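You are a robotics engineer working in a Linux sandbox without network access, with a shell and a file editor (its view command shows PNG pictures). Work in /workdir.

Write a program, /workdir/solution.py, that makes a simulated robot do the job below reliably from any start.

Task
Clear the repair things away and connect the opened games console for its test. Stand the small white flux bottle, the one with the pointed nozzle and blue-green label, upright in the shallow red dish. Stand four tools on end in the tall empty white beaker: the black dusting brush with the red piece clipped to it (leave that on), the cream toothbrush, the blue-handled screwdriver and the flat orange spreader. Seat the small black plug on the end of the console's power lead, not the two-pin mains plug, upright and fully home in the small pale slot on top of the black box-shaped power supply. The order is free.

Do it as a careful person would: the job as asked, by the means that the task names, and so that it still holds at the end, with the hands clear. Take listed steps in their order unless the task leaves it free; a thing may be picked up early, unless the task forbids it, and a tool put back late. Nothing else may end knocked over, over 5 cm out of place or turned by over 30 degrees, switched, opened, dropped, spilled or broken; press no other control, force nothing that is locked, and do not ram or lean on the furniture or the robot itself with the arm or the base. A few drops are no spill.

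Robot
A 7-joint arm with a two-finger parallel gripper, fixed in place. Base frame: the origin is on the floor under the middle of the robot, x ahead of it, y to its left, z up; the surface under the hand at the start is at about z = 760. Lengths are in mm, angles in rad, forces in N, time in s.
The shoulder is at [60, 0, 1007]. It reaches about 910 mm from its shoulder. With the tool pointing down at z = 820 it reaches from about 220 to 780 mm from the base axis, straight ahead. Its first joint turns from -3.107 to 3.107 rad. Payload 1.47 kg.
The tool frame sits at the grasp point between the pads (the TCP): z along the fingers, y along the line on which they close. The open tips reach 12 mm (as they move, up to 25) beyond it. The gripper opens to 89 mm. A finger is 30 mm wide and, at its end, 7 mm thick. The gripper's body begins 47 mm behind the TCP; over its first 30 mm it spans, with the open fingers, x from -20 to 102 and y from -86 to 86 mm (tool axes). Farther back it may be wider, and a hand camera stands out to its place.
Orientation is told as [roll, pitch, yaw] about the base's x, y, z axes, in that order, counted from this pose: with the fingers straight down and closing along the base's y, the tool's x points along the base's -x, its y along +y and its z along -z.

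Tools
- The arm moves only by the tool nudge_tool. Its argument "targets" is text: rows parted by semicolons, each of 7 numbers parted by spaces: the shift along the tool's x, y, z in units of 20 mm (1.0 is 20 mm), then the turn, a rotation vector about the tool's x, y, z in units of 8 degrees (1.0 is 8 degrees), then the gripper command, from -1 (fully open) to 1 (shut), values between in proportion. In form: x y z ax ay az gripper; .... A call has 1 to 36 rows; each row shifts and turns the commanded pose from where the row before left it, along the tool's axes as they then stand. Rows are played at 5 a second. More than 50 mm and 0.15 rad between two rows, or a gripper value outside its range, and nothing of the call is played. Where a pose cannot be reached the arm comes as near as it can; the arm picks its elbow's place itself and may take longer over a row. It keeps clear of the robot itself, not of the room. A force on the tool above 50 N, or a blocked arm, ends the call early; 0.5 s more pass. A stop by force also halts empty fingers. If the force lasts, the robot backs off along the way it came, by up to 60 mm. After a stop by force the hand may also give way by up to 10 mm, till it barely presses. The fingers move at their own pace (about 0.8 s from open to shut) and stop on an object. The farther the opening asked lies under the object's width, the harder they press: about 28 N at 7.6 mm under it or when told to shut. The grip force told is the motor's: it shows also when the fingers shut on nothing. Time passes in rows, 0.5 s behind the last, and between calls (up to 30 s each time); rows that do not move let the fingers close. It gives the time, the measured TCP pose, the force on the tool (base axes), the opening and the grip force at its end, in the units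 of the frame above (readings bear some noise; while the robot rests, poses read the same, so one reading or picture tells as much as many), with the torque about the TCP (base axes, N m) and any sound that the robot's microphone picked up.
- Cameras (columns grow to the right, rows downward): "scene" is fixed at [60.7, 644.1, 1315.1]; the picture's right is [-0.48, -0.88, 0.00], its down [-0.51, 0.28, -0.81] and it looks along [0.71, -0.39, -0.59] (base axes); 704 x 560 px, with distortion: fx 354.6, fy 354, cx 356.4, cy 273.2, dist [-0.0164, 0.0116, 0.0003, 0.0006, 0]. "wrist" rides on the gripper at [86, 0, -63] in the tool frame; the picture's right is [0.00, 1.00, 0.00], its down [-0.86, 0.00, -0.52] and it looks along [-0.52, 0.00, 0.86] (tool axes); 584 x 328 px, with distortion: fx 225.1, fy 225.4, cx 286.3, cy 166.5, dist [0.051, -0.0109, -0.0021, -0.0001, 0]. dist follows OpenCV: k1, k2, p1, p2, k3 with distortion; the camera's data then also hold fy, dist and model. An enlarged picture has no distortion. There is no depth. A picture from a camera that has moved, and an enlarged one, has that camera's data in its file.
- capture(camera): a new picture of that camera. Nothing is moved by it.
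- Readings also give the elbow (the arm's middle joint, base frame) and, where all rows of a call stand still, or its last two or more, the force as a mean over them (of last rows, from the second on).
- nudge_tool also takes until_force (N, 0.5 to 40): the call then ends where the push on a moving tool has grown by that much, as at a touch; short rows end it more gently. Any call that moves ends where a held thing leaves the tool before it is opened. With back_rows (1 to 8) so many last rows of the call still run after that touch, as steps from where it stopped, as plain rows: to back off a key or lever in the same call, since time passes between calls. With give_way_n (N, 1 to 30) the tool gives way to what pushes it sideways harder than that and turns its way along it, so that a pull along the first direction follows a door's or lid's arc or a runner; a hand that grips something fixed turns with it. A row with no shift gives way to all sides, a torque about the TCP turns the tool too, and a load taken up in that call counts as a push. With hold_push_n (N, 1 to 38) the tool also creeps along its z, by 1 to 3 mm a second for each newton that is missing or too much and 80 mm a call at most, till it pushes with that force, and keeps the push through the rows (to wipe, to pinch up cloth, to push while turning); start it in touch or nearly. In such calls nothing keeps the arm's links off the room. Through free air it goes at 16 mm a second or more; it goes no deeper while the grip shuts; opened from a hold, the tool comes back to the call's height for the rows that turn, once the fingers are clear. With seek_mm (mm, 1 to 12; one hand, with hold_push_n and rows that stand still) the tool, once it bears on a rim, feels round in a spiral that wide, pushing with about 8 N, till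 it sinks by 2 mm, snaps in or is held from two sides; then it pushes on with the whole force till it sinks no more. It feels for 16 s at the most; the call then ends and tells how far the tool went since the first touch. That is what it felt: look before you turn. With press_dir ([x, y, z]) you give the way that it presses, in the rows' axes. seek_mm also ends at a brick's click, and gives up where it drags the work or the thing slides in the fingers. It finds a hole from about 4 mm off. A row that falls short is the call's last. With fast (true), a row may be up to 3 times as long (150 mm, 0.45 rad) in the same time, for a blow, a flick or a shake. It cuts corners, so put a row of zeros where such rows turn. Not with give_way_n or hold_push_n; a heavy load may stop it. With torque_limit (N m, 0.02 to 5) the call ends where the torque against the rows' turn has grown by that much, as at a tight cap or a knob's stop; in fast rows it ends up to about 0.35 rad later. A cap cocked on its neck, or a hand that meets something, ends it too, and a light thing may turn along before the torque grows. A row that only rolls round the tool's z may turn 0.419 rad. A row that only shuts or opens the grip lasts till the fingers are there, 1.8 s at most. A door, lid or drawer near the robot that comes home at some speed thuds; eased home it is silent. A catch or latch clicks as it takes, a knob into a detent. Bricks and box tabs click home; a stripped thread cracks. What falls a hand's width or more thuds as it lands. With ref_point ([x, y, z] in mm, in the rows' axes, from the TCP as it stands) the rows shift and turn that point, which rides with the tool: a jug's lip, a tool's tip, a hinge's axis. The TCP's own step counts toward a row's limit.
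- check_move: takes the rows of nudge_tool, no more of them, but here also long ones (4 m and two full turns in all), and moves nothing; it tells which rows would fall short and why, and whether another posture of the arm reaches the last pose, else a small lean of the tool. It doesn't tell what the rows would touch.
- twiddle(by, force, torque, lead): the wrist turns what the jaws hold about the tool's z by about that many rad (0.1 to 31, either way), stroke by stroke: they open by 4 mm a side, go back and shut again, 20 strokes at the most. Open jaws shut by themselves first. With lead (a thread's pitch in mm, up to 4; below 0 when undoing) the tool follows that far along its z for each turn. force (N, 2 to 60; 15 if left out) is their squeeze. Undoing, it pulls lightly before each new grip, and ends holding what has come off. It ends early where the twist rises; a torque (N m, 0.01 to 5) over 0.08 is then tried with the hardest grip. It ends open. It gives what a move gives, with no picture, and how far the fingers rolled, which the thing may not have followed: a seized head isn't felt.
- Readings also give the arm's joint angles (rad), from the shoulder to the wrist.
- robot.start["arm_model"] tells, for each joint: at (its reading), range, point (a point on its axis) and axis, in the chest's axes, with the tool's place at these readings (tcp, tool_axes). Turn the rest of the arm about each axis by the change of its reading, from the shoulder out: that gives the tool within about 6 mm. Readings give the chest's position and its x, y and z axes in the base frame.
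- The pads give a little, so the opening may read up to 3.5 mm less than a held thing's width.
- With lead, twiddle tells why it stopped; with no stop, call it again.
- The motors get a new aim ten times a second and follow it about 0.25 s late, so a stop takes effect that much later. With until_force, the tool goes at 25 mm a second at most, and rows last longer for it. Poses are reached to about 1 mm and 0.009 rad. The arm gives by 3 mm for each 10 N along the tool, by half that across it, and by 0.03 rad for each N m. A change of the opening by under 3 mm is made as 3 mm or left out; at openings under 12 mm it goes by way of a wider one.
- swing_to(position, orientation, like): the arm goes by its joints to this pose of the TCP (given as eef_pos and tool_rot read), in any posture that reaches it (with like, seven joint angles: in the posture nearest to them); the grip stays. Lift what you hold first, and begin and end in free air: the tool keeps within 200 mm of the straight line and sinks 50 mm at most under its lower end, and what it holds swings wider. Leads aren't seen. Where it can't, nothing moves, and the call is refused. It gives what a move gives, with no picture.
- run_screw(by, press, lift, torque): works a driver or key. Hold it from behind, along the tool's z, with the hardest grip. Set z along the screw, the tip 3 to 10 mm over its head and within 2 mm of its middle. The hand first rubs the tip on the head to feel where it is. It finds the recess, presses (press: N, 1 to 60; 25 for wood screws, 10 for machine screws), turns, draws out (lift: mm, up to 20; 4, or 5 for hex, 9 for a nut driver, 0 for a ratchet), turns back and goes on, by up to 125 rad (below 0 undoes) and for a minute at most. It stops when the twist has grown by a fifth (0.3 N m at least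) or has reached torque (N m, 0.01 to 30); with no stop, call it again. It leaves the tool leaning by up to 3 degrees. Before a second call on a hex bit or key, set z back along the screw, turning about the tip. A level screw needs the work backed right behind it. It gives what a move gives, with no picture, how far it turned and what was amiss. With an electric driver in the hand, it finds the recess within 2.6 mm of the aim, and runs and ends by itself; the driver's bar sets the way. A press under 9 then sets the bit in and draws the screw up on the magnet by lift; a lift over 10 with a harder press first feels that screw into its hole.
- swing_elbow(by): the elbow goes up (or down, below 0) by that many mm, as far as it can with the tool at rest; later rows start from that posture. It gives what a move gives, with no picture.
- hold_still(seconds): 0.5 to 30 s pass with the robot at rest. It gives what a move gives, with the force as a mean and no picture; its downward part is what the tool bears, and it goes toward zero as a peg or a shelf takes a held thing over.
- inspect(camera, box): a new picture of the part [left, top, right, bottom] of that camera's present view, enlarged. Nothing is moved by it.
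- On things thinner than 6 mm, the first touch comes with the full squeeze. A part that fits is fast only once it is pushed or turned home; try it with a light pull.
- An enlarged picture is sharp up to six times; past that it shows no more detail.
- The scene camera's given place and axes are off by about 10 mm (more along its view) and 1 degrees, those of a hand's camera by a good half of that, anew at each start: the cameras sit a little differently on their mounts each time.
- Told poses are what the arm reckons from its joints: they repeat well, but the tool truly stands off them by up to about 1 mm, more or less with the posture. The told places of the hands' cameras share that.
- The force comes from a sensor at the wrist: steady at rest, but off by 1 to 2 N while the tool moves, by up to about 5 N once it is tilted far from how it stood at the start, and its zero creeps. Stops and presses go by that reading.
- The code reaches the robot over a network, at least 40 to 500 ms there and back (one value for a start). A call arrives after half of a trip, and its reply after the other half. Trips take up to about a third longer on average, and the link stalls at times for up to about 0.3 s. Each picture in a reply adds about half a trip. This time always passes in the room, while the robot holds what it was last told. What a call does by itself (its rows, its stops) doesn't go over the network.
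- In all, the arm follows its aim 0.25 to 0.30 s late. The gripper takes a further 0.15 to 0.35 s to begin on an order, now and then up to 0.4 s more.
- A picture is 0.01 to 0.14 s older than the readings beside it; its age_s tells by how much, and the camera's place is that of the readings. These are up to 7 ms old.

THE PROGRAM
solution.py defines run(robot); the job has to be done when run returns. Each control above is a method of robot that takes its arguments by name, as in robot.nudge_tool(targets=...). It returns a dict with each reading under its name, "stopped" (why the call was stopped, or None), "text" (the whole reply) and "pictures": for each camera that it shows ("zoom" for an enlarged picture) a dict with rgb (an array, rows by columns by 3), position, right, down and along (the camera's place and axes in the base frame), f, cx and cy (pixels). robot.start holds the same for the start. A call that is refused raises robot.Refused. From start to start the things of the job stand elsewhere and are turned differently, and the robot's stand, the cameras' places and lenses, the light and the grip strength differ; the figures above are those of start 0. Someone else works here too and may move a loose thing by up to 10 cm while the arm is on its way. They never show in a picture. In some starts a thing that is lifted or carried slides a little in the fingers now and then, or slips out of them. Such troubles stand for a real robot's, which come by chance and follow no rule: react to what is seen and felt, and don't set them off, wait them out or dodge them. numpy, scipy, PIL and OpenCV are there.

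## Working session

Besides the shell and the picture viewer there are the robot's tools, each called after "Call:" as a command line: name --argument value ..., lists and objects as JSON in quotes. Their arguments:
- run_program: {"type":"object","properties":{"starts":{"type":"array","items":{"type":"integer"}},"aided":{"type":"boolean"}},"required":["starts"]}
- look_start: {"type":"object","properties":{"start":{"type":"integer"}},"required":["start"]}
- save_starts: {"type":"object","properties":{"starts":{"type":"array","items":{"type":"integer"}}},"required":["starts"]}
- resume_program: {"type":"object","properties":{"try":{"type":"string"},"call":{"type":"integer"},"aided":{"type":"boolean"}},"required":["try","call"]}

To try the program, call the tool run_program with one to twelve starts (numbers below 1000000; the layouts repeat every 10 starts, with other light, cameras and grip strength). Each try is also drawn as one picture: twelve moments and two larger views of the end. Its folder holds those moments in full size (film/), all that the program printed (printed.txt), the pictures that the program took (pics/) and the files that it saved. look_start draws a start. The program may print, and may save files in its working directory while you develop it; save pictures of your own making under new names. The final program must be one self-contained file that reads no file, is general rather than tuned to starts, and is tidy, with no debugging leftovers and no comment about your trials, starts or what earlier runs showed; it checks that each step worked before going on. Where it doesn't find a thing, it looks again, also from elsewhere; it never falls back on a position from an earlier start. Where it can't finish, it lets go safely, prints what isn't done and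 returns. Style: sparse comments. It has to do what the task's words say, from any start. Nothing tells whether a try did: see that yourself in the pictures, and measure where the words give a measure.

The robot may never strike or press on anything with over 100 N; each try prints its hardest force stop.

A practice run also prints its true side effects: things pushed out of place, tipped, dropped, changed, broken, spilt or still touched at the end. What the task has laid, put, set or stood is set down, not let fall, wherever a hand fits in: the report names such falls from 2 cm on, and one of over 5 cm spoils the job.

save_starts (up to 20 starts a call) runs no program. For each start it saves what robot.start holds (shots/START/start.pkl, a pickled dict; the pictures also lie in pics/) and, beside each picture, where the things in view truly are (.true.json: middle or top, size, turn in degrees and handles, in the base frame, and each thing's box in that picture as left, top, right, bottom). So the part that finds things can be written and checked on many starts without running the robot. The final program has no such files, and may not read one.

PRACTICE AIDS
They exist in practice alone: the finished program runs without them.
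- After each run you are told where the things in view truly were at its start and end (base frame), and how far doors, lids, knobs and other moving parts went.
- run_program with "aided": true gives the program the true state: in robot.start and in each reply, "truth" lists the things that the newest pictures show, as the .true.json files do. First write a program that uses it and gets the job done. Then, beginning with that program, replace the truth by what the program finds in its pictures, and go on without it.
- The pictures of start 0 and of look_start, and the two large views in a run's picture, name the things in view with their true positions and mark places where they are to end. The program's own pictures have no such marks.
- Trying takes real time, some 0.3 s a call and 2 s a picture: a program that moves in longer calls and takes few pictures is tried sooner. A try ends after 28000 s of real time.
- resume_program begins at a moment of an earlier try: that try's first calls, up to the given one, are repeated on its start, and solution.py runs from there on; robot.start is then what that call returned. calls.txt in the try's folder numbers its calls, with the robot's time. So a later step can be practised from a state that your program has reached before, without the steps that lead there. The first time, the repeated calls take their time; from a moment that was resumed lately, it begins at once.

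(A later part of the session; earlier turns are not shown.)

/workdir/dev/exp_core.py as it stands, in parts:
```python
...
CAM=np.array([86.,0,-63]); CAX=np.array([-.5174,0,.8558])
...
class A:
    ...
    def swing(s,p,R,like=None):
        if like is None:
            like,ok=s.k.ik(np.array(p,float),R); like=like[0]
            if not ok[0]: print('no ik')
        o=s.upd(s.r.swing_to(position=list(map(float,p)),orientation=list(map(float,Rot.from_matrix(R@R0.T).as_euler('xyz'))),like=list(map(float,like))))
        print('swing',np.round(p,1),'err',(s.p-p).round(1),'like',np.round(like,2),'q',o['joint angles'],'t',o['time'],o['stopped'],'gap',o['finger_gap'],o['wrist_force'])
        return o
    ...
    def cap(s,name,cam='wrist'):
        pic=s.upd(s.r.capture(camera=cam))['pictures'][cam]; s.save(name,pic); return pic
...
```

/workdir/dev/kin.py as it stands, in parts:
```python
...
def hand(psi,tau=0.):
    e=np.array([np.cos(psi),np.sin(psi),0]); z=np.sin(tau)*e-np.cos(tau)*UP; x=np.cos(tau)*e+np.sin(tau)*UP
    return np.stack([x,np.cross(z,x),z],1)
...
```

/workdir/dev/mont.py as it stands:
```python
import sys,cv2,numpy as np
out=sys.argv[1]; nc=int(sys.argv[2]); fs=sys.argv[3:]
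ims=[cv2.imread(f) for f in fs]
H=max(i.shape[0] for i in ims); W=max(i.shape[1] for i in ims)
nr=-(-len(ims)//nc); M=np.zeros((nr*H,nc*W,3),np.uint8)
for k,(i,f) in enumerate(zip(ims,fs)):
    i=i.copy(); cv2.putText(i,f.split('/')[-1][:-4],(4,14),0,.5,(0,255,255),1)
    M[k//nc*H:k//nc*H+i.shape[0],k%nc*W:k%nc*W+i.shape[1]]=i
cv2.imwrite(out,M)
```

Call:
run_program --starts '[1]' --aided true

```text
start 1: the program ran to its end; ended at 12 s after 8 calls; force stops 0; side effects: none; picture: runs/013_start1/film.png
truly, at the start (base frame, mm): flux bottle middle [543.0, 535.0, 803.0], turned -104.0 degrees; screw dish top [690.0, -90.0, 764.0], turned -90.0 degrees; dusting brush middle [818.0, 41.0, 769.0], turned -81.0 degrees; water beaker middle [402.0, -281.0, 825.0], turned 127.0 degrees; toothbrush middle [318.0, 20.0, 767.0], turned 154.0 degrees; torx screwdriver middle [447.0, 290.0, 767.0], turned -109.0 degrees; paste spreader middle [394.0, -136.0, 764.0], turned 18.0 degrees; console lead plug middle [688.0, 77.0, 771.0], turned -89.0 degrees; console power supply middle [560.0, 55.0, 784.0], turned 180.0 degrees; alcohol bottle cap middle [524.0, 272.0, 924.0], turned -89.0 degrees; 12 V key middle [520.0, 58.0, 810.0], slid to -0.0 (shut 0.0, open 2.0); isopropyl alcohol bottle middle [524.0, 272.0, 844.0], turned -89.0 degrees; console front cover middle [580.0, 251.0, 785.0], turned -90.0 degrees; cooling fan rotor middle [675.0, 213.0, 813.0], turned to -0.0 degrees (shut 0.0, open 360.0); practice board middle [605.0, -45.0, 770.0], turned -90.0 degrees
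truly, at the end (base frame, mm): flux bottle middle [543.0, 535.0, 803.0], turned -104.0 degrees; screw dish top [690.0, -90.0, 764.0], turned -90.0 degrees; dusting brush middle [818.0, 41.0, 769.0], turned -81.0 degrees; water beaker middle [402.0, -281.0, 825.0], turned 127.0 degrees; toothbrush middle [318.0, 20.0, 767.0], turned 154.0 degrees; torx screwdriver middle [447.0, 290.0, 767.0], turned -109.0 degrees; paste spreader middle [394.0, -136.0, 764.0], turned 18.0 degrees; console lead plug middle [688.0, 77.0, 771.0], turned -89.0 degrees; console power supply middle [560.0, 55.0, 784.0], turned 180.0 degrees; alcohol bottle cap middle [524.0, 272.0, 924.0], turned -89.0 degrees; isopropyl alcohol bottle middle [524.0, 272.0, 844.0], turned -89.0 degrees; flux bottle nozzle cap middle [543.0, 535.0, 857.0], turned -104.0 degrees; console front cover middle [580.0, 251.0, 785.0], turned -90.0 degrees
truly, parts that move: 12 V key slides from 0 (shut) to 2 (open) mm: -0 at the start, -0 to -0 on the way, -0 at the end; cooling fan rotor turns from 0 (shut) to 360 (open) degrees: -0 at the start, -0 to -0 on the way, -0 at the end
scene [ 397.   639.9 1313.2]
swing [ 150  330 1200] err [ 0.   0.1 -0.2] like [ 1.31 -1.25 -0.    3.05  0.02 -0.14 -0.02] q [2.262, -1.08, -0.148, 2.817, 1.41, -0.901, -1.426] t 3.6 None gap 88.8 [-0.9, 0.2, 0.4]
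swing [ 150  330 1200] err [ 0.5 -0.2 -0.3] like [ 0.49 -0.65 -0.02  2.52  1.41  1.75 -1.89] q [0.506, -0.651, -0.026, 2.52, 1.408, 1.742, -1.894] t 7.7 None gap 88.8 [-0.4, -0.9, 2.1]
swing [ 300  350 1100] err [0.3 0.  0.5] like [ 0.97 -0.18  0.    1.85 -0.    1.47 -0.08] q [0.916, -0.176, 0.049, 1.847, 0.005, 1.471, -0.08] t 11.0 None gap 88.8 [-0.3, -0.1, -0.1]
250 would fall short: row 6, 7 (row 6: the arm is stretched; short by 35.0 mm and 0.0 rad; no clear posture reaches the last pose from here; it does with the tool turned by [0.454, -0.262, 0.0] rad about the base axes) ['stopped', 'text', 'would fall short', 'truth', 'pictures']
150 would fall short: row 5, 6, 7 (row 5: the arm is stretched; short by 34.0 mm and 0.0 rad; no clear posture reaches the last pose from here) ['stopped', 'text', 'would fall short', 'truth', 'pictures']
0 would fall short: row 5, 6, 7, 8, 9 (row 5: the arm is stretched; short by 40.0 mm and 0.0 rad; no clear posture reaches the last pose from here) ['stopped', 'text', 'would fall short', 'truth', 'pictures']
```

```bash
cd /workdir; python3 dev/mont.py v/m.png 2 runs/013_start1/up0.png runs/013_start1/up1.png
```

```text
(no output)
```

View /workdir/v/m.png

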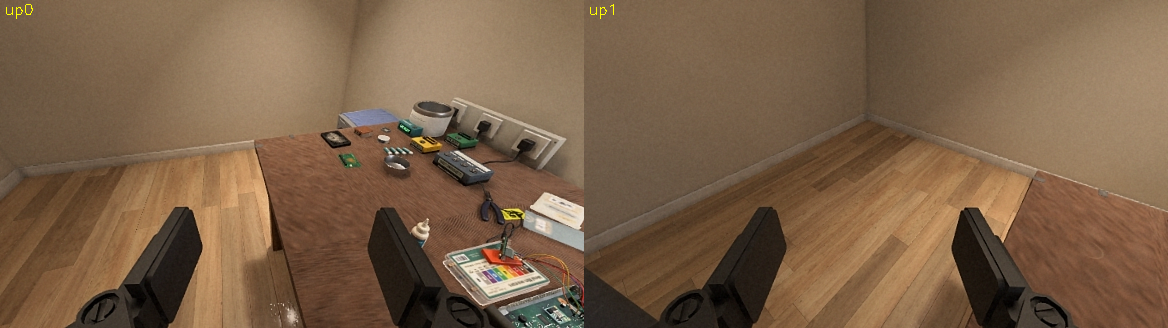

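```bash
cd /workdir; cat dev/kin.py dev/exp_core.py > solution.py; cat >> solution.py <<'E'
def run(robot):
    a=A(robot); pickle.dump(robot.start,open('start.pkl','wb'))
    V=[(70,430,1130,30,20),(58,700,1120,-20,38),(35,400,1170,-70,31),(25,690,1160,40,31),(0,680,1150,-45,25),(-5,380,1170,70,31),(-35,520,1150,0,10)]
    for i,(az,r,z,dp,tau) in enumerate(V):
        R=hand((az+dp)*D,tau*D); c=np.array([60+r*np.cos(az*D),r*np.sin(az*D),z]); p=c-R@CAM
        a.swing(p,R); a.cap('s%d'%i)
    pickle.dump(a.T,open('truth.pkl','wb'))
    sc=np.array(robot.start['pictures']['scene']['position']); print('scene',sc)
    if abs(sc[0]-397)<10 and sc[2]<1350:
        a.swing([500,100,1250],hand(100*D,125*D)); a.cap('up0')
        a.swing([350,200,1300],hand(120*D,125*D)); a.cap('up1')
E
```

```text
(no output)
```

Call:
run_program --starts '[1,20,22,23,24,25,26,27,28,29]' --aided true

```text
start 1: the program crashed; ended at 23 s after 15 calls; force stops 0; side effects: none; picture: runs/014_start1/film.png
truly, at the start (base frame, mm): flux bottle middle [543.0, 535.0, 803.0], turned -104.0 degrees; screw dish top [690.0, -90.0, 764.0], turned -90.0 degrees; dusting brush middle [818.0, 41.0, 769.0], turned -81.0 degrees; water beaker middle [402.0, -281.0, 825.0], turned 127.0 degrees; toothbrush middle [318.0, 20.0, 767.0], turned 154.0 degrees; torx screwdriver middle [447.0, 290.0, 767.0], turned -109.0 degrees; paste spreader middle [394.0, -136.0, 764.0], turned 18.0 degrees; console lead plug middle [688.0, 77.0, 771.0], turned -89.0 degrees; console power supply middle [560.0, 55.0, 784.0], turned 180.0 degrees; alcohol bottle cap middle [524.0, 272.0, 924.0], turned -89.0 degrees; 12 V key middle [520.0, 58.0, 810.0], slid to -0.0 (shut 0.0, open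 2.0); isopropyl alcohol bottle middle [524.0, 272.0, 844.0], turned -89.0 degrees; console front cover middle [580.0, 251.0, 785.0], turned -90.0 degrees; cooling fan rotor middle [675.0, 213.0, 813.0], turned to -0.0 degrees (shut 0.0, open 360.0); practice board middle [605.0, -45.0, 770.0], turned -90.0 degrees
truly, at the end (base frame, mm): flux bottle middle [543.0, 535.0, 803.0], turned -104.0 degrees; screw dish top [690.0, -90.0, 764.0], turned -90.0 degrees; dusting brush middle [818.0, 41.0, 769.0], turned -81.0 degrees; water beaker middle [402.0, -281.0, 825.0], turned 127.0 degrees; toothbrush middle [318.0, 20.0, 767.0], turned 154.0 degrees; torx screwdriver middle [447.0, 290.0, 767.0], turned -109.0 degrees; paste spreader middle [394.0, -136.0, 764.0], turned 18.0 degrees; console lead plug middle [688.0, 77.0, 771.0], turned -89.0 degrees; console power supply middle [560.0, 55.0, 784.0], turned 180.0 degrees; soldering station power key middle [640.0, -172.0, 846.0], slid to -0.0 (shut 0.0, open 2.0); soldering iron lead middle [530.0, -206.0, 769.0]; temperature dial middle [682.0, -224.0, 853.0], turned to -120.0 degrees (shut -120.0, open 120.0); soldering iron middle [657.0, -315.0, 800.0], turned 0.0 degrees; soldering station middle [670.0, -200.0, 802.0], turned -90.0 degrees; brass wool middle [620.0, -410.0, 782.0], slid to -0.0 (shut 0.0, open 12.0); soldering iron stand middle [650.0, -315.0, 783.0], turned -90.0 degrees
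truly, parts that move: 12 V key slides from 0 (shut) to 2 (open) mm: -0 at the start, -0 to -0 on the way, -0 at the end; cooling fan rotor turns from 0 (shut) to 360 (open) degrees: -0 at the start, -0 to -0 on the way, -0 at the end; near box latch turns from 0 (shut) to 90 (open) degrees: -0 at the start, -0 to -0 on the way, -0 at the end; resistor box lid turns from 0 (shut) to 105 (open) degrees: -0 at the start, -0 to -0 on the way, -0 at the end; soldering station power key slides from 0 (shut) to 2 (open) mm: -0 at the start, -0 to -0 on the way, -0 at the end; temperature dial turns from -120 (shut) to 120 (open) degrees: -120 at the start, -120 to -120 on the way, -120 at the end; brass wool slides from 0 (shut) to 12 (open) mm: -0 at the start, -0 to -0 on the way, -0 at the end
swing [ 217.4  345.7 1041.4] err [ 0.2 -0.5 -0.1] like [ 1.03 -0.55 -0.    2.43  0.27  1.02 -0.83] q [1.033, -0.553, -0.005, 2.426, 0.26, 1.019, -0.829] t 2.6 None gap 88.8 [0.0, -0.2, 0.2]
swing [ 408.1  575.8 1017.4] err [ 0.3  0.7 -0.3] like [ 1.07  0.29 -0.    1.77 -0.52  0.51  0.78] q [1.082, 0.293, -0.017, 1.772, -0.503, 0.513, 0.778] t 5.6 None gap 88.8 [-0.4, 0.8, -1.0]
swing [ 353.9  253.1 1071.7] err [-0.5 -0.3  0.1] like [ 1.02 -0.34  0.    2.16 -0.55  1.39  1.76] q [1.018, -0.349, 0.003, 2.169, -0.546, 1.384, 1.754] t 7.8 None gap 88.8 [-0.4, 0.7, -1.0]
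swing [ 667.9  254.2 1061.7] err [-0.1  0.6 -0.2] like [ 0.28  0.35  0.    1.48  0.48  1.   -1.05] q [0.232, 0.349, 0.056, 1.477, 0.461, 0.995, -1.047] t 12.1 None gap 88.8 [-0.3, 0.4, -0.3]
swing [ 703.7   36.3 1056.6] err [-0.1 -0.1  0.1] like [ 0.17  0.37 -0.    1.41 -0.39  1.13  1.08] q [0.185, 0.374, -0.023, 1.407, -0.379, 1.127, 1.079] t 15.6 None gap 88.8 [-0.5, 0.5, -1.1]
swing [ 421.1  -70.5 1071.7] err [-0.1  0.1 -0.3] like [-0.52 -0.41 -0.    2.22  0.55  1.41 -1.77] q [-0.525, -0.41, 0.0, 2.22, 0.545, 1.405, -1.768] t 19.9 None gap 88.8 [-0.1, 0.4, -0.5]
swing [ 425.5 -256.  1073. ] err [ 0.1 -0.1  0.1] like [-0.61 -0.25  0.    2.05 -0.    1.17  0.  ] q [-0.621, -0.257, 0.009, 2.053, 0.003, 1.168, -0.003] t 23.0 None gap 88.8 [-0.2, 0.4, -0.6]
scene [ 397.   639.9 1313.2]
Traceback (most recent call last):
  File "solution.py", line 118, in run
    a.swing([500,100,1250],hand(100*D,125*D)); a.cap('up0')
    ~~~~~~~^^^^^^^^^^^^^^^^^^^^^^^^^^^^^^^^^^
  File "solution.py", line 91, in swing
    o=s.upd(s.r.swing_to(position=list(map(float,p)),orientation=list(map(float,Rot.from_matrix(R@R0.T).as_euler('xyz'))),like=list(map(float,like))))
            ~~~~~~~~~~~~^^^^^^^^^^^^^^^^^^^^^^^^^^^^^^^^^^^^^^^^^^^^^^^^^^^^^^^^^^^^^^^^^^^^^^^^^^^^^^^^^^^^^^^^^^^^^^^^^^^^^^^^^^^^^^^^^^^^^^^^^^^^^
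Refused: it found no way there; nothing moved

start 20: the program ran to its end; ended at 26 s after 14 calls; force stops 0; side effects: none; picture: runs/014_start20/film.png
truly, at the start (base frame, mm): flux bottle middle [560.0, 663.0, 803.0], turned -145.0 degrees; screw dish top [740.0, 110.0, 764.0], turned -90.0 degrees; dusting brush middle [868.0, 241.0, 769.0], turned -81.0 degrees; water beaker middle [460.0, 138.0, 825.0], turned -8.0 degrees; toothbrush middle [349.0, 53.0, 767.0], turned -104.0 degrees; torx screwdriver middle [401.0, 537.0, 767.0], turned -45.0 degrees; paste spreader middle [378.0, 388.0, 764.0], turned -8.0 degrees; console lead plug middle [738.0, 277.0, 771.0], turned -89.0 degrees; console power supply middle [610.0, 255.0, 784.0], turned 180.0 degrees; soldering iron lead middle [580.0, -6.0, 769.0]; soldering station power key middle [690.0, 28.0, 846.0], slid to -0.0 (shut 0.0, open 2.0); temperature dial middle [732.0, -24.0, 853.0], turned to -120.0 degrees (shut -120.0, open 120.0); 12 V key middle [570.0, 258.0, 810.0], slid to -0.0 (shut 0.0, open 2.0)
truly, at the end (base frame, mm): flux bottle middle [560.0, 663.0, 803.0], turned -145.0 degrees; screw dish top [740.0, 110.0, 764.0], turned -90.0 degrees; dusting brush middle [868.0, 241.0, 769.0], turned -81.0 degrees; water beaker middle [460.0, 138.0, 825.0], turned -8.0 degrees; toothbrush middle [349.0, 53.0, 767.0], turned -104.0 degrees; torx screwdriver middle [401.0, 537.0, 767.0], turned -45.0 degrees; paste spreader middle [378.0, 388.0, 764.0], turned -8.0 degrees; console lead plug middle [738.0, 277.0, 771.0], turned -89.0 degrees; console power supply middle [610.0, 255.0, 784.0], turned 180.0 degrees; brass wool middle [670.0, -210.0, 782.0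], slid to -0.0 (shut 0.0, open 12.0); brass wool tip cleaner middle [670.0, -210.0, 774.0], turned -90.0 degrees; soldering iron middle [707.0, -115.0, 800.0], turned 0.0 degrees; soldering iron lead middle [580.0, -6.0, 769.0]; soldering iron stand middle [700.0, -115.0, 783.0], turned -90.0 degrees; temperature dial middle [732.0, -24.0, 853.0], turned to -120.0 degrees (shut -120.0, open 120.0); soldering station power key middle [690.0, 28.0, 846.0], slid to -0.0 (shut 0.0, open 2.0)
truly, parts that move: soldering station power key slides from 0 (shut) to 2 (open) mm: -0 at the start, -0 to -0 on the way, -0 at the end; temperature dial turns from -120 (shut) to 120 (open) degrees: -120 at the start, -120 to -120 on the way, -120 at the end; 12 V key slides from 0 (shut) to 2 (open) mm: -0 at the start, -0 to -0 on the way, -0 at the end; resistor box lid turns from 0 (shut) to 105 (open) degrees: -0 at the start, -0 to -0 on the way, -0 at the end; cooling fan rotor turns from 0 (shut) to 360 (open) degrees: -0 at the start, -0 to -0 on the way, -0 at the end; brass wool slides from 0 (shut) to 12 (open) mm: -0 at the start, -0 to -0 on the way, -0 at the end
swing [ 217.4  345.7 1041.4] err [-0.6 -0.1  0.3] like [ 1.03 -0.55 -0.    2.43  0.27  1.02 -0.83] q [1.026, -0.557, -0.002, 2.428, 0.269, 1.018, -0.833] t 4.6 None gap 88.8 [-0.3, -0.4, 0.4]
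swing [ 408.1  575.8 1017.4] err [ 0.5  0.3 -0.6] like [ 1.07  0.29 -0.    1.77 -0.52  0.51  0.78] q [1.08, 0.291, -0.016, 1.775, -0.511, 0.506, 0.784] t 7.5 None gap 88.8 [-0.3, -0.1, 0.6]
swing [ 353.9  253.1 1071.7] err [ 0.  -0.2  0.4] like [ 1.02 -0.34  0.    2.17 -0.55  1.39  1.76] q [1.014, -0.353, 0.007, 2.173, -0.546, 1.377, 1.754] t 10.0 None gap 88.8 [-0.2, -0.3, -0.1]
swing [ 667.9  254.2 1061.7] err [-0.  -0.2 -0.2] like [ 0.28  0.35  0.    1.48  0.48  1.   -1.05] q [0.234, 0.349, 0.056, 1.473, 0.456, 0.997, -1.04] t 14.2 None gap 88.8 [-0.3, -0.2, 0.1]
swing [ 703.7   36.3 1056.6] err [ 0.1 -0.4  0.8] like [ 0.17  0.37 -0.    1.41 -0.39  1.13  1.08] q [0.202, 0.372, -0.045, 1.41, -0.367, 1.122, 1.068] t 17.8 None gap 88.8 [0.0, 0.1, 0.2]
swing [ 421.1  -70.5 1071.7] err [0.2 0.1 0.6] like [-0.53 -0.41 -0.    2.22  0.55  1.41 -1.77] q [-0.522, -0.403, -0.003, 2.213, 0.546, 1.414, -1.77] t 22.1 None gap 88.8 [-0.4, -0.2, 0.1]
swing [ 425.5 -256.  1073. ] err [ 0.4 -0.4 -0. ] like [-0.61 -0.25  0.    2.05  0.    1.17 -0.  ] q [-0.621, -0.248, 0.009, 2.042, 0.003, 1.178, -0.002] t 25.3 None gap 88.8 [-0.4, -0.1, 0.2]
scene [ 226.1  641.1 1313.4]

start 22: the program ran to its end; ended at 25 s after 14 calls; force stops 0; side effects: none; picture: runs/014_start22/film.png
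truly, at the start (base frame, mm): flux bottle middle [373.0, 487.0, 803.0], turned -122.0 degrees; screw dish top [740.0, 60.0, 764.0], turned -90.0 degrees; dusting brush middle [868.0, 191.0, 769.0], turned -81.0 degrees; water beaker middle [358.0, -92.0, 825.0], turned -53.0 degrees; toothbrush middle [410.0, 155.0, 767.0], turned -90.0 degrees; torx screwdriver middle [373.0, 607.0, 767.0], turned 110.0 degrees; paste spreader middle [301.0, 346.0, 764.0], turned -87.0 degrees; console lead plug middle [738.0, 227.0, 771.0], turned -89.0 degrees; console power supply middle [610.0, 205.0, 784.0], turned 180.0 degrees; 12 V key middle [570.0, 208.0, 810.0], slid to -0.0 (shut 0.0, open 2.0)
truly, at the end (base frame, mm): flux bottle middle [373.0, 487.0, 803.0], turned -122.0 degrees; screw dish top [740.0, 60.0, 764.0], turned -90.0 degrees; dusting brush middle [868.0, 191.0, 769.0], turned -81.0 degrees; water beaker middle [358.0, -92.0, 825.0], turned -53.0 degrees; toothbrush middle [410.0, 155.0, 767.0], turned -90.0 degrees; torx screwdriver middle [373.0, 607.0, 767.0], turned 110.0 degrees; paste spreader middle [301.0, 346.0, 764.0], turned -87.0 degrees; console lead plug middle [738.0, 227.0, 771.0], turned -89.0 degrees; console power supply middle [610.0, 205.0, 784.0], turned 180.0 degrees; brass wool middle [670.0, -260.0, 782.0], slid to -0.0 (shut 0.0, open 12.0); brass wool tip cleaner middle [670.0, -260.0, 774.0], turned -90.0 degrees; soldering iron middle [707.0, -165.0, 800.0], turned 0.0 degrees; soldering iron lead middle [580.0, -56.0, 769.0]; temperature dial middle [732.0, -74.0, 853.0], turned to -120.0 degrees (shut -120.0, open 120.0); soldering station power key middle [690.0, -22.0, 846.0], slid to -0.0 (shut 0.0, open 2.0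); soldering iron stand middle [700.0, -165.0, 783.0], turned -90.0 degrees
truly, parts that move: 12 V key slides from 0 (shut) to 2 (open) mm: -0 at the start, -0 to -0 on the way, -0 at the end; resistor box lid turns from 0 (shut) to 105 (open) degrees: -0 at the start, -0 to -0 on the way, -0 at the end; cooling fan rotor turns from 0 (shut) to 360 (open) degrees: -0 at the start, -0 to -0 on the way, -0 at the end; soldering station power key slides from 0 (shut) to 2 (open) mm: -0 at the start, -0 to -0 on the way, -0 at the end; temperature dial turns from -120 (shut) to 120 (open) degrees: -120 at the start, -120 to -120 on the way, -120 at the end; brass wool slides from 0 (shut) to 12 (open) mm: -0 at the start, -0 to -0 on the way, -0 at the end
swing [ 217.4  345.7 1041.4] err [-0.3  0.4  0.3] like [ 1.03 -0.55 -0.    2.43  0.27  1.02 -0.83] q [1.03, -0.552, -0.003, 2.423, 0.265, 1.021, -0.829] t 2.6 None gap 88.8 [-0.3, 0.1, 0.4]
swing [ 408.1  575.8 1017.4] err [-0.1  0.5  0.2] like [ 1.07  0.29 -0.    1.77 -0.52  0.51  0.78] q [1.077, 0.291, -0.009, 1.77, -0.508, 0.517, 0.778] t 5.7 None gap 88.8 [-0.4, -0.1, -0.3]
swing [ 353.9  253.1 1071.7] err [-0.2  0.1 -0.1] like [ 1.02 -0.34  0.    2.16 -0.55  1.39  1.76] q [1.011, -0.349, 0.01, 2.171, -0.545, 1.379, 1.751] t 8.2 None gap 88.8 [0.3, -0.2, 0.3]
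swing [ 667.9  254.2 1061.7] err [-0.3 -0.3 -0.4] like [ 0.28  0.35  0.    1.48  0.48  1.   -1.05] q [0.258, 0.346, 0.026, 1.48, 0.469, 0.995, -1.052] t 12.7 None gap 88.8 [0.0, 0.2, 0.2]
swing [ 703.7   36.3 1056.6] err [-0.1  0.4  0.1] like [ 0.17  0.37 -0.    1.41 -0.39  1.13  1.08] q [0.194, 0.375, -0.03, 1.407, -0.382, 1.129, 1.08] t 16.4 None gap 88.8 [0.2, 0.4, 0.4]
swing [ 421.1  -70.5 1071.7] err [-0.6 -0.7  0.4] like [-0.52 -0.41 -0.    2.22  0.55  1.41 -1.77] q [-0.51, -0.405, -0.014, 2.213, 0.538, 1.412, -1.768] t 20.9 None gap 88.8 [-0.1, 0.2, 0.1]
swing [ 425.5 -256.  1073. ] err [ 0.6 -0.3 -0.2] like [-0.61 -0.25  0.    2.05 -0.    1.17  0.  ] q [-0.632, -0.251, 0.017, 2.049, 0.005, 1.169, -0.002] t 24.2 None gap 88.8 [-0.2, -0.1, 0.5]
scene [ 401.   494.4 1470. ]

start 23: the program ran to its end; ended at 31 s after 14 calls; force stops 0; side effects: none; picture: runs/014_start23/film.png
truly, at the start (base frame, mm): flux bottle middle [442.0, 741.0, 803.0], turned -156.0 degrees; screw dish top [690.0, 110.0, 764.0], turned -90.0 degrees; dusting brush middle [818.0, 241.0, 769.0], turned -81.0 degrees; water beaker middle [364.0, -119.0, 825.0], turned -103.0 degrees; toothbrush middle [366.0, 493.0, 767.0], turned 37.0 degrees; torx screwdriver middle [406.0, 348.0, 767.0], turned -75.0 degrees; paste spreader middle [289.0, 133.0, 764.0], turned -111.0 degrees; console lead plug middle [688.0, 277.0, 771.0], turned -89.0 degrees; console power supply middle [560.0, 255.0, 784.0], turned 180.0 degrees; soldering station power key middle [640.0, 28.0, 846.0], slid to -0.0 (shut 0.0, open 2.0); soldering iron lead middle [530.0, -6.0, 769.0]; temperature dial middle [682.0, -24.0, 853.0], turned to -120.0 degrees (shut -120.0, open 120.0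); soldering iron middle [657.0, -115.0, 800.0], turned 0.0 degrees
truly, at the end (base frame, mm): flux bottle middle [442.0, 741.0, 803.0], turned -156.0 degrees; screw dish top [690.0, 110.0, 764.0], turned -90.0 degrees; dusting brush middle [818.0, 241.0, 769.0], turned -81.0 degrees; water beaker middle [364.0, -119.0, 825.0], turned -103.0 degrees; toothbrush middle [366.0, 493.0, 767.0], turned 37.0 degrees; torx screwdriver middle [406.0, 348.0, 767.0], turned -75.0 degrees; paste spreader middle [289.0, 133.0, 764.0], turned -111.0 degrees; console lead plug middle [688.0, 277.0, 771.0], turned -89.0 degrees; console power supply middle [560.0, 255.0, 784.0], turned 180.0 degrees; brass wool middle [620.0, -210.0, 782.0], slid to -0.0 (shut 0.0, open 12.0); brass wool tip cleaner middle [620.0, -210.0, 774.0], turned -90.0 degrees; soldering iron middle [657.0, -115.0, 800.0], turned 0.0 degrees; soldering iron stand middle [650.0, -115.0, 783.0], turned -90.0 degrees; soldering iron lead middle [530.0, -6.0, 769.0]; temperature dial middle [682.0, -24.0, 853.0], turned to -120.0 degrees (shut -120.0, open 120.0); soldering station power key middle [640.0, 28.0, 846.0], slid to -0.0 (shut 0.0, open 2.0)
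truly, parts that move: soldering station power key slides from 0 (shut) to 2 (open) mm: -0 at the start, -0 to -0 on the way, -0 at the end; temperature dial turns from -120 (shut) to 120 (open) degrees: -120 at the start, -120 to -120 on the way, -120 at the end; 12 V key slides from 0 (shut) to 2 (open) mm: -0 at the start, -0 to -0 on the way, -0 at the end; resistor box lid turns from 0 (shut) to 105 (open) degrees: -0 at the start, -0 to -0 on the way, -0 at the end; cooling fan rotor turns from 0 (shut) to 360 (open) degrees: -0 at the start, -0 to -0 on the way, -0 at the end; fume extractor key slides from 0 (shut) to 2 (open) mm: -0 at the start, -0 to -0 on the way, -0 at the end; brass wool slides from 0 (shut) to 12 (open) mm: -0 at the start, -0 to -0 on the way, -0 at the end
swing [ 217.4  345.7 1041.4] err [-0.3  0.3  0.2] like [ 1.03 -0.55 -0.    2.43  0.27  1.02 -0.83] q [1.026, -0.552, -0.002, 2.424, 0.267, 1.021, -0.836] t 4.6 None gap 88.9 [-1.0, 0.3, -0.6]
swing [ 408.1  575.8 1017.4] err [1.2 0.  0.3] like [ 1.07  0.29 -0.    1.77 -0.52  0.51  0.78] q [1.075, 0.291, -0.01, 1.772, -0.511, 0.513, 0.78] t 8.3 None gap 88.9 [-1.6, 1.0, 0.3]
swing [ 353.9  253.1 1071.7] err [-0.2 -0.3 -0. ] like [ 1.03 -0.34  0.    2.17 -0.55  1.39  1.76] q [1.009, -0.346, 0.014, 2.168, -0.546, 1.386, 1.756] t 11.2 None gap 88.9 [1.4, -0.4, 1.1]
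swing [ 667.9  254.2 1061.7] err [-0.1  0.1 -0. ] like [ 0.28  0.35  0.    1.48  0.48  1.   -1.05] q [0.23, 0.347, 0.061, 1.48, 0.461, 0.991, -1.044] t 16.3 None gap 88.9 [-1.6, 1.2, -0.1]
swing [ 703.7   36.3 1056.6] err [-0.7  0.2  0.1] like [ 0.17  0.37 -0.    1.41 -0.39  1.13  1.08] q [0.199, 0.372, -0.038, 1.41, -0.374, 1.124, 1.077] t 20.6 None gap 88.9 [1.3, -0.3, 0.8]
swing [ 421.1  -70.5 1071.7] err [-0.1 -0.2 -0.5] like [-0.53 -0.41 -0.    2.22  0.55  1.41 -1.77] q [-0.531, -0.41, 0.003, 2.222, 0.548, 1.407, -1.77] t 25.8 None gap 88.9 [-1.8, 0.7, -0.2]
swing [ 425.5 -256.  1073. ] err [ 0.4 -0.  -0.2] like [-0.61 -0.25  0.    2.05  0.    1.17 -0.  ] q [-0.604, -0.255, -0.007, 2.053, 0.002, 1.168, 0.0] t 29.6 None gap 88.9 [0.5, -0.1, 0.4]
scene [  58.3  643.2 1473.3]

start 24: the program ran to its end; ended at 22 s after 14 calls; force stops 0; side effects: none; picture: runs/014_start24/film.png
truly, at the start (base frame, mm): flux bottle middle [505.0, 557.0, 803.0], turned 111.0 degrees; screw dish top [690.0, 110.0, 764.0], turned -90.0 degrees; dusting brush middle [818.0, 241.0, 769.0], turned -81.0 degrees; water beaker middle [371.0, 43.0, 825.0], turned 10.0 degrees; toothbrush middle [309.0, 340.0, 767.0], turned 162.0 degrees; torx screwdriver middle [420.0, 539.0, 767.0], turned -53.0 degrees; paste spreader middle [257.0, 131.0, 764.0], turned 79.0 degrees; console lead plug middle [688.0, 277.0, 771.0], turned -89.0 degrees; console power supply middle [560.0, 255.0, 784.0], turned 180.0 degrees; 12 V key middle [520.0, 258.0, 810.0], slid to -0.0 (shut 0.0, open 2.0); soldering station power key middle [640.0, 28.0, 846.0], slid to -0.0 (shut 0.0, open 2.0); soldering iron lead middle [530.0, -6.0, 769.0]; practice board middle [605.0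, 155.0, 770.0], turned -90.0 degrees; alcohol bottle cap middle [524.0, 472.0, 924.0], turned -89.0 degrees; temperature dial middle [682.0, -24.0, 853.0], turned to -120.0 degrees (shut -120.0, open 120.0)
truly, at the end (base frame, mm): flux bottle middle [505.0, 557.0, 803.0], turned 111.0 degrees; screw dish top [690.0, 110.0, 764.0], turned -90.0 degrees; dusting brush middle [818.0, 241.0, 769.0], turned -81.0 degrees; water beaker middle [371.0, 43.0, 825.0], turned 10.0 degrees; toothbrush middle [309.0, 340.0, 767.0], turned 162.0 degrees; torx screwdriver middle [420.0, 539.0, 767.0], turned -53.0 degrees; paste spreader middle [257.0, 131.0, 764.0], turned 79.0 degrees; console lead plug middle [688.0, 277.0, 771.0], turned -89.0 degrees; console power supply middle [560.0, 255.0, 784.0], turned 180.0 degrees; brass wool middle [620.0, -210.0, 782.0], slid to -0.0 (shut 0.0, open 12.0); brass wool tip cleaner middle [620.0, -210.0, 774.0], turned -90.0 degrees; soldering iron middle [657.0, -115.0, 800.0], turned 0.0 degrees; soldering iron stand middle [650.0, -115.0, 783.0], turned -90.0 degrees; soldering iron lead middle [530.0, -6.0, 769.0]; temperature dial middle [682.0, -24.0, 853.0], turned to -120.0 degrees (shut -120.0, open 120.0); soldering station power key middle [640.0, 28.0, 846.0], slid to -0.0 (shut 0.0, open 2.0)
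truly, parts that move: 12 V key slides from 0 (shut) to 2 (open) mm: -0 at the start, -0 to -0 on the way, -0 at the end; soldering station power key slides from 0 (shut) to 2 (open) mm: -0 at the start, -0 to -0 on the way, -0 at the end; temperature dial turns from -120 (shut) to 120 (open) degrees: -120 at the start, -120 to -120 on the way, -120 at the end; resistor box lid turns from 0 (shut) to 105 (open) degrees: -0 at the start, -0 to -0 on the way, -0 at the end; cooling fan rotor turns from 0 (shut) to 360 (open) degrees: -0 at the start, -0 to -0 on the way, -0 at the end; fume extractor key slides from 0 (shut) to 2 (open) mm: -0 at the start, -0 to -0 on the way, -0 at the end; brass wool slides from 0 (shut) to 12 (open) mm: -0 at the start, -0 to -0 on the way, -0 at the end
swing [ 217.4  345.7 1041.4] err [ 0.   0.2 -0.1] like [ 1.03 -0.55 -0.    2.43  0.27  1.02 -0.83] q [1.035, -0.555, -0.007, 2.428, 0.26, 1.016, -0.826] t 2.5 None gap 88.8 [-0.2, -0.2, 0.3]
swing [ 408.1  575.8 1017.4] err [ 0.1  0.2 -0.4] like [ 1.07  0.29 -0.    1.77 -0.52  0.51  0.78] q [1.07, 0.293, -0.002, 1.768, -0.513, 0.522, 0.784] t 5.2 None gap 88.8 [-0.1, -0.1, -0.1]
swing [ 353.9  253.1 1071.7] err [-0.1 -0.8  0.3] like [ 1.03 -0.34  0.    2.17 -0.55  1.39  1.76] q [1.002, -0.347, 0.017, 2.168, -0.543, 1.384, 1.749] t 7.2 None gap 88.8 [0.3, 0.4, 0.1]
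swing [ 667.9  254.2 1061.7] err [0.5 0.1 0.4] like [ 0.28  0.35  0.    1.48  0.48  1.   -1.05] q [0.227, 0.351, 0.063, 1.475, 0.459, 0.995, -1.044] t 11.2 None gap 88.8 [-0.5, -0.3, 0.2]
swing [ 703.7   36.3 1056.6] err [ 0.1 -0.6  0.6] like [ 0.17  0.37 -0.    1.41 -0.39  1.13  1.08] q [0.206, 0.377, -0.047, 1.4, -0.368, 1.133, 1.07] t 14.5 None gap 88.8 [-0.3, -0.1, 0.0]
swing [ 421.1  -70.5 1071.7] err [-0.4  0.4  0.2] like [-0.53 -0.41 -0.    2.22  0.55  1.41 -1.77] q [-0.524, -0.408, -0.002, 2.22, 0.548, 1.408, -1.775] t 18.6 None gap 88.8 [-0.5, -0.1, 0.3]
swing [ 425.5 -256.  1073. ] err [0.1 0.4 0.3] like [-0.61 -0.25 -0.    2.05  0.    1.17 -0.  ] q [-0.597, -0.251, -0.01, 2.046, -0.002, 1.176, 0.0] t 21.4 None gap 88.8 [-0.2, 0.0, 0.2]
scene [ 220.6  493.9 1470.2]

start 25: the program ran to its end; ended at 21 s after 14 calls; force stops 0; side effects: none; picture: runs/014_start25/film.png
truly, at the start (base frame, mm): flux bottle middle [425.0, 401.0, 803.0], turned 120.0 degrees; screw dish top [690.0, 160.0, 764.0], turned -90.0 degrees; dusting brush middle [818.0, 291.0, 769.0], turned -81.0 degrees; water beaker middle [329.0, -84.0, 825.0], turned 106.0 degrees; toothbrush middle [313.0, 612.0, 767.0], turned 141.0 degrees; torx screwdriver middle [381.0, 760.0, 767.0], turned 145.0 degrees; paste spreader middle [298.0, 420.0, 764.0], turned -122.0 degrees; console lead plug middle [688.0, 327.0, 771.0], turned -89.0 degrees; console power supply middle [560.0, 305.0, 784.0], turned 180.0 degrees; soldering station power key middle [640.0, 78.0, 846.0], slid to -0.0 (shut 0.0, open 2.0); temperature dial middle [682.0, 26.0, 853.0], turned to -120.0 degrees (shut -120.0, open 120.0); soldering iron lead middle [530.0, 44.0, 769.0]
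truly, at the end (base frame, mm): flux bottle middle [425.0, 401.0, 803.0], turned 120.0 degrees; screw dish top [690.0, 160.0, 764.0], turned -90.0 degrees; dusting brush middle [818.0, 291.0, 769.0], turned -81.0 degrees; water beaker middle [329.0, -84.0, 825.0], turned 106.0 degrees; toothbrush middle [313.0, 612.0, 767.0], turned 141.0 degrees; torx screwdriver middle [381.0, 760.0, 767.0], turned 145.0 degrees; paste spreader middle [298.0, 420.0, 764.0], turned -122.0 degrees; console lead plug middle [688.0, 327.0, 771.0], turned -89.0 degrees; console power supply middle [560.0, 305.0, 784.0], turned 180.0 degrees; brass wool middle [620.0, -160.0, 782.0], slid to -0.0 (shut 0.0, open 12.0); brass wool tip cleaner middle [620.0, -160.0, 774.0], turned -90.0 degrees; soldering iron middle [657.0, -65.0, 800.0], turned 0.0 degrees; soldering iron stand middle [650.0, -65.0, 783.0], turned -90.0 degrees; soldering iron lead middle [530.0, 44.0, 769.0]; temperature dial middle [682.0, 26.0, 853.0], turned to -120.0 degrees (shut -120.0, open 120.0)
truly, parts that move: soldering station power key slides from 0 (shut) to 2 (open) mm: -0 at the start, -0 to -0 on the way, -0 at the end; temperature dial turns from -120 (shut) to 120 (open) degrees: -120 at the start, -120 to -120 on the way, -120 at the end; 12 V key slides from 0 (shut) to 2 (open) mm: -0 at the start, -0 to -0 on the way, -0 at the end; cooling fan rotor turns from 0 (shut) to 360 (open) degrees: -0 at the start, -0 to -0 on the way, -0 at the end; fume extractor key slides from 0 (shut) to 2 (open) mm: -0 at the start, -0 to -0 on the way, -0 at the end; extractor rotor turns from 0 (shut) to 360 (open) degrees: -0.3 at the start, -0.3 to -0.3 on the way, -0.3 at the end; brass wool slides from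 0 (shut) to 12 (open) mm: -0 at the start, -0 to -0 on the way, -0 at the end
swing [ 217.4  345.7 1041.4] err [ 0.1  0.1 -0.5] like [ 1.03 -0.55 -0.    2.43  0.27  1.02 -0.83] q [1.03, -0.553, -0.005, 2.428, 0.269, 1.018, -0.834] t 2.6 None gap 88.8 [0.1, 0.2, 0.1]
swing [ 408.1  575.8 1017.4] err [ 0.6 -0.1  0.1] like [ 1.07  0.29 -0.    1.77 -0.52  0.51  0.78] q [1.079, 0.291, -0.012, 1.773, -0.517, 0.513, 0.789] t 5.3 None gap 88.8 [0.5, -0.4, 0.0]
swing [ 353.9  253.1 1071.7] err [-0.5 -0.4  0.1] like [ 1.03 -0.34  0.    2.17 -0.55  1.39  1.76] q [1.009, -0.351, 0.012, 2.173, -0.545, 1.381, 1.756] t 7.2 None gap 88.8 [-0.2, -0.1, 0.0]
swing [ 667.9  254.2 1061.7] err [-0.3  0.1 -0. ] like [ 0.28  0.35  0.    1.48  0.48  1.   -1.05] q [0.232, 0.346, 0.058, 1.48, 0.459, 0.99, -1.042] t 11.2 None gap 88.8 [0.5, 0.1, -0.1]
swing [ 703.7   36.3 1056.6] err [0.4 0.  0.2] like [ 0.17  0.37 -0.    1.41 -0.39  1.13  1.08] q [0.206, 0.374, -0.047, 1.408, -0.375, 1.124, 1.077] t 14.5 None gap 88.8 [0.4, 0.2, 0.1]
swing [ 421.1  -70.5 1071.7] err [-0.3 -0.1 -0. ] like [-0.52 -0.41 -0.    2.22  0.55  1.41 -1.77] q [-0.525, -0.41, -0.002, 2.222, 0.548, 1.405, -1.772] t 18.5 None gap 88.8 [0.3, 0.0, -0.1]
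swing [ 425.5 -256.  1073. ] err [ 0.4 -0.1  0.5] like [-0.61 -0.25  0.    2.05 -0.    1.17  0.  ] q [-0.618, -0.253, 0.005, 2.049, 0.002, 1.169, 0.002] t 21.4 None gap 88.8 [0.3, 0.1, -0.1]
scene [ 223.6  494.3 1470.5]

start 26: the program ran to its end; ended at 26 s after 14 calls; force stops 0; side effects: none; picture: runs/014_start26/film.png
truly, at the start (base frame, mm): flux bottle middle [375.0, 545.0, 803.0], turned 111.0 degrees; screw dish top [690.0, 160.0, 764.0], turned -90.0 degrees; dusting brush middle [818.0, 291.0, 769.0], turned -81.0 degrees; water beaker middle [390.0, -61.0, 825.0], turned 47.0 degrees; toothbrush middle [284.0, 356.0, 767.0], turned 155.0 degrees; torx screwdriver middle [335.0, 715.0, 767.0], turned 142.0 degrees; paste spreader middle [411.0, 202.0, 764.0], turned 79.0 degrees; console lead plug middle [688.0, 327.0, 771.0], turned -89.0 degrees; console power supply middle [560.0, 305.0, 784.0], turned 180.0 degrees; flux bottle nozzle cap middle [375.0, 545.0, 857.0], turned 111.0 degrees; alcohol bottle cap middle [524.0, 522.0, 924.0], turned -88.0 degrees; 12 V key middle [520.0, 308.0, 810.0], slid to -0.0 (shut 0.0, open 2.0)
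truly, at the end (base frame, mm): flux bottle middle [375.0, 545.0, 803.0], turned 111.0 degrees; screw dish top [690.0, 160.0, 764.0], turned -90.0 degrees; dusting brush middle [818.0, 291.0, 769.0], turned -81.0 degrees; water beaker middle [390.0, -61.0, 825.0], turned 47.0 degrees; toothbrush middle [284.0, 356.0, 767.0], turned 155.0 degrees; torx screwdriver middle [335.0, 715.0, 767.0], turned 142.0 degrees; paste spreader middle [411.0, 202.0, 764.0], turned 79.0 degrees; console lead plug middle [688.0, 327.0, 771.0], turned -89.0 degrees; console power supply middle [560.0, 305.0, 784.0], turned 180.0 degrees; brass wool middle [620.0, -160.0, 782.0], slid to -0.0 (shut 0.0, open 12.0); brass wool tip cleaner middle [620.0, -160.0, 774.0], turned -90.0 degrees; soldering iron middle [657.0, -65.0, 800.0], turned 0.0 degrees; soldering iron stand middle [650.0, -65.0, 783.0], turned -90.0 degrees; soldering iron lead middle [530.0, 44.0, 769.0]; temperature dial middle [682.0, 26.0, 853.0], turned to -120.0 degrees (shut -120.0, open 120.0)
truly, parts that move: 12 V key slides from 0 (shut) to 2 (open) mm: -0 at the start, -0 to -0 on the way, -0 at the end; cooling fan rotor turns from 0 (shut) to 360 (open) degrees: -0 at the start, -0 to -0 on the way, -0 at the end; soldering station power key slides from 0 (shut) to 2 (open) mm: -0 at the start, -0 to -0 on the way, -0 at the end; temperature dial turns from -120 (shut) to 120 (open) degrees: -120 at the start, -120 to -120 on the way, -120 at the end; fume extractor key slides from 0 (shut) to 2 (open) mm: -0 at the start, -0 to -0 on the way, -0 at the end; extractor rotor turns from 0 (shut) to 360 (open) degrees: -0.3 at the start, -0.3 to -0.3 on the way, -0.3 at the end; brass wool slides from 0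 (shut) to 12 (open) mm: -0 at the start, -0 to -0 on the way, -0 at the end
swing [ 217.4  345.7 1041.4] err [ 0.  -0.5 -0.2] like [ 1.02 -0.55 -0.    2.43  0.27  1.02 -0.83] q [1.023, -0.557, 0.002, 2.429, 0.269, 1.016, -0.833] t 2.3 None gap 88.8 [-0.4, -0.1, 0.4]
swing [ 408.1  575.8 1017.4] err [-0.   0.5 -0.2] like [ 1.07  0.29 -0.    1.77 -0.52  0.51  0.78] q [1.089, 0.291, -0.024, 1.773, -0.504, 0.511, 0.778] t 5.8 None gap 88.8 [0.0, -0.3, 0.7]
swing [ 353.9  253.1 1071.7] err [-0.2 -0.5 -0.4] like [ 1.02 -0.34  0.    2.17 -0.55  1.39  1.76] q [1.025, -0.346, 0.0, 2.168, -0.55, 1.388, 1.756] t 8.4 None gap 88.8 [0.3, 0.5, 0.0]
swing [ 667.9  254.2 1061.7] err [ 0.4 -0.1 -0.4] like [ 0.28  0.35  0.    1.48  0.48  1.   -1.05] q [0.26, 0.349, 0.023, 1.477, 0.475, 0.997, -1.052] t 13.0 None gap 88.8 [-0.3, -0.3, 0.5]
swing [ 703.7   36.3 1056.6] err [-0.3 -0.2  0.2] like [ 0.17  0.37 -0.    1.41 -0.39  1.13  1.08] q [0.195, 0.372, -0.035, 1.41, -0.375, 1.124, 1.075] t 17.1 None gap 88.8 [0.5, 0.3, -0.1]
swing [ 421.1  -70.5 1071.7] err [-0.1  0.   0.3] like [-0.53 -0.41 -0.    2.22  0.55  1.41 -1.77] q [-0.522, -0.407, -0.003, 2.215, 0.543, 1.412, -1.765] t 21.7 None gap 88.8 [0.1, -0.3, 0.2]
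swing [ 425.5 -256.  1073. ] err [-0.4 -0.4 -0.2] like [-0.61 -0.25  0.    2.05 -0.    1.17  0.  ] q [-0.63, -0.251, 0.016, 2.047, 0.003, 1.175, -0.005] t 25.2 None gap 88.8 [0.3, 0.1, -0.1]
scene [ 399.1  496.5 1469.3]

start 27: the program ran to its end; ended at 21 s after 14 calls; force stops 0; side effects: none; picture: runs/014_start27/film.png
truly, at the start (base frame, mm): flux bottle middle [420.0, 344.0, 803.0], turned -152.0 degrees; screw dish top [690.0, 60.0, 764.0], turned -90.0 degrees; dusting brush middle [818.0, 191.0, 769.0], turned -81.0 degrees; water beaker middle [394.0, -167.0, 825.0], turned 83.0 degrees; toothbrush middle [339.0, 367.0, 767.0], turned 105.0 degrees; torx screwdriver middle [368.0, 595.0, 767.0], turned -123.0 degrees; paste spreader middle [400.0, 184.0, 764.0], turned -92.0 degrees; console lead plug middle [688.0, 227.0, 771.0], turned -89.0 degrees; console power supply middle [560.0, 205.0, 784.0], turned 180.0 degrees; flux bottle nozzle cap middle [420.0, 344.0, 857.0], turned -152.0 degrees; alcohol bottle cap middle [524.0, 422.0, 924.0], turned -89.0 degrees
truly, at the end (base frame, mm): flux bottle middle [420.0, 344.0, 803.0], turned -152.0 degrees; screw dish top [690.0, 60.0, 764.0], turned -90.0 degrees; dusting brush middle [818.0, 191.0, 769.0], turned -81.0 degrees; water beaker middle [394.0, -167.0, 825.0], turned 83.0 degrees; toothbrush middle [339.0, 367.0, 767.0], turned 105.0 degrees; torx screwdriver middle [368.0, 595.0, 767.0], turned -123.0 degrees; paste spreader middle [400.0, 184.0, 764.0], turned -92.0 degrees; console lead plug middle [688.0, 227.0, 771.0], turned -89.0 degrees; console power supply middle [560.0, 205.0, 784.0], turned 180.0 degrees; brass wool middle [620.0,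 -260.0, 782.0], slid to -0.0 (shut 0.0, open 12.0); brass wool tip cleaner middle [620.0, -260.0, 774.0], turned -90.0 degrees; soldering iron middle [657.0, -165.0, 800.0], turned 0.0 degrees; soldering iron lead middle [530.0, -56.0, 769.0]; temperature dial middle [682.0, -74.0, 853.0], turned to -120.0 degrees (shut -120.0, open 120.0); soldering iron stand middle [650.0, -165.0, 783.0], turned -90.0 degrees; soldering station power key middle [640.0, -22.0, 846.0], slid to -0.0 (shut 0.0, open 2.0)
truly, parts that move: 12 V key slides from 0 (shut) to 2 (open) mm: -0 at the start, -0 to -0 on the way, -0 at the end; resistor box lid turns from 0 (shut) to 105 (open) degrees: -0 at the start, -0 to -0 on the way, -0 at the end; near box latch turns from 0 (shut) to 90 (open) degrees: -0 at the start, -0 to -0 on the way, -0 at the end; cooling fan rotor turns from 0 (shut) to 360 (open) degrees: -0 at the start, -0 to -0 on the way, -0 at the end; soldering station power key slides from 0 (shut) to 2 (open) mm: -0 at the start, -0 to -0 on the way, -0 at the end; temperature dial turns from -120 (shut) to 120 (open) degrees: -120 at the start, -120 to -120 on the way, -120 at the end; brass wool slides from 0 (shut) to 12 (open) mm: -0 at the start, -0 to -0 on the way, -0 at the end
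swing [ 217.4  345.7 1041.4] err [-0.2 -0.  -0.9] like [ 1.03 -0.55 -0.    2.43  0.27  1.02 -0.83] q [1.023, -0.555, 0.0, 2.429, 0.271, 1.016, -0.834] t 1.9 None gap 88.8 [0.4, 0.0, -0.3]
swing [ 408.1  575.8 1017.4] err [0.4 0.6 0.2] like [ 1.07  0.29 -0.    1.77 -0.52  0.51  0.78] q [1.079, 0.293, -0.012, 1.77, -0.51, 0.517, 0.778] t 4.6 None gap 88.8 [0.4, 0.2, 0.0]
swing [ 353.9  253.1 1071.7] err [0.  0.2 0.3] like [ 1.03 -0.34  0.    2.16 -0.55  1.39  1.76] q [1.014, -0.349, 0.007, 2.169, -0.548, 1.381, 1.756] t 6.7 None gap 88.8 [0.3, 0.1, -0.1]
swing [ 667.9  254.2 1061.7] err [-0.1  0.1 -0. ] like [ 0.28  0.35  0.    1.48  0.48  1.   -1.05] q [0.251, 0.347, 0.037, 1.478, 0.463, 0.993, -1.045] t 10.7 None gap 88.8 [0.3, -0.1, 0.2]
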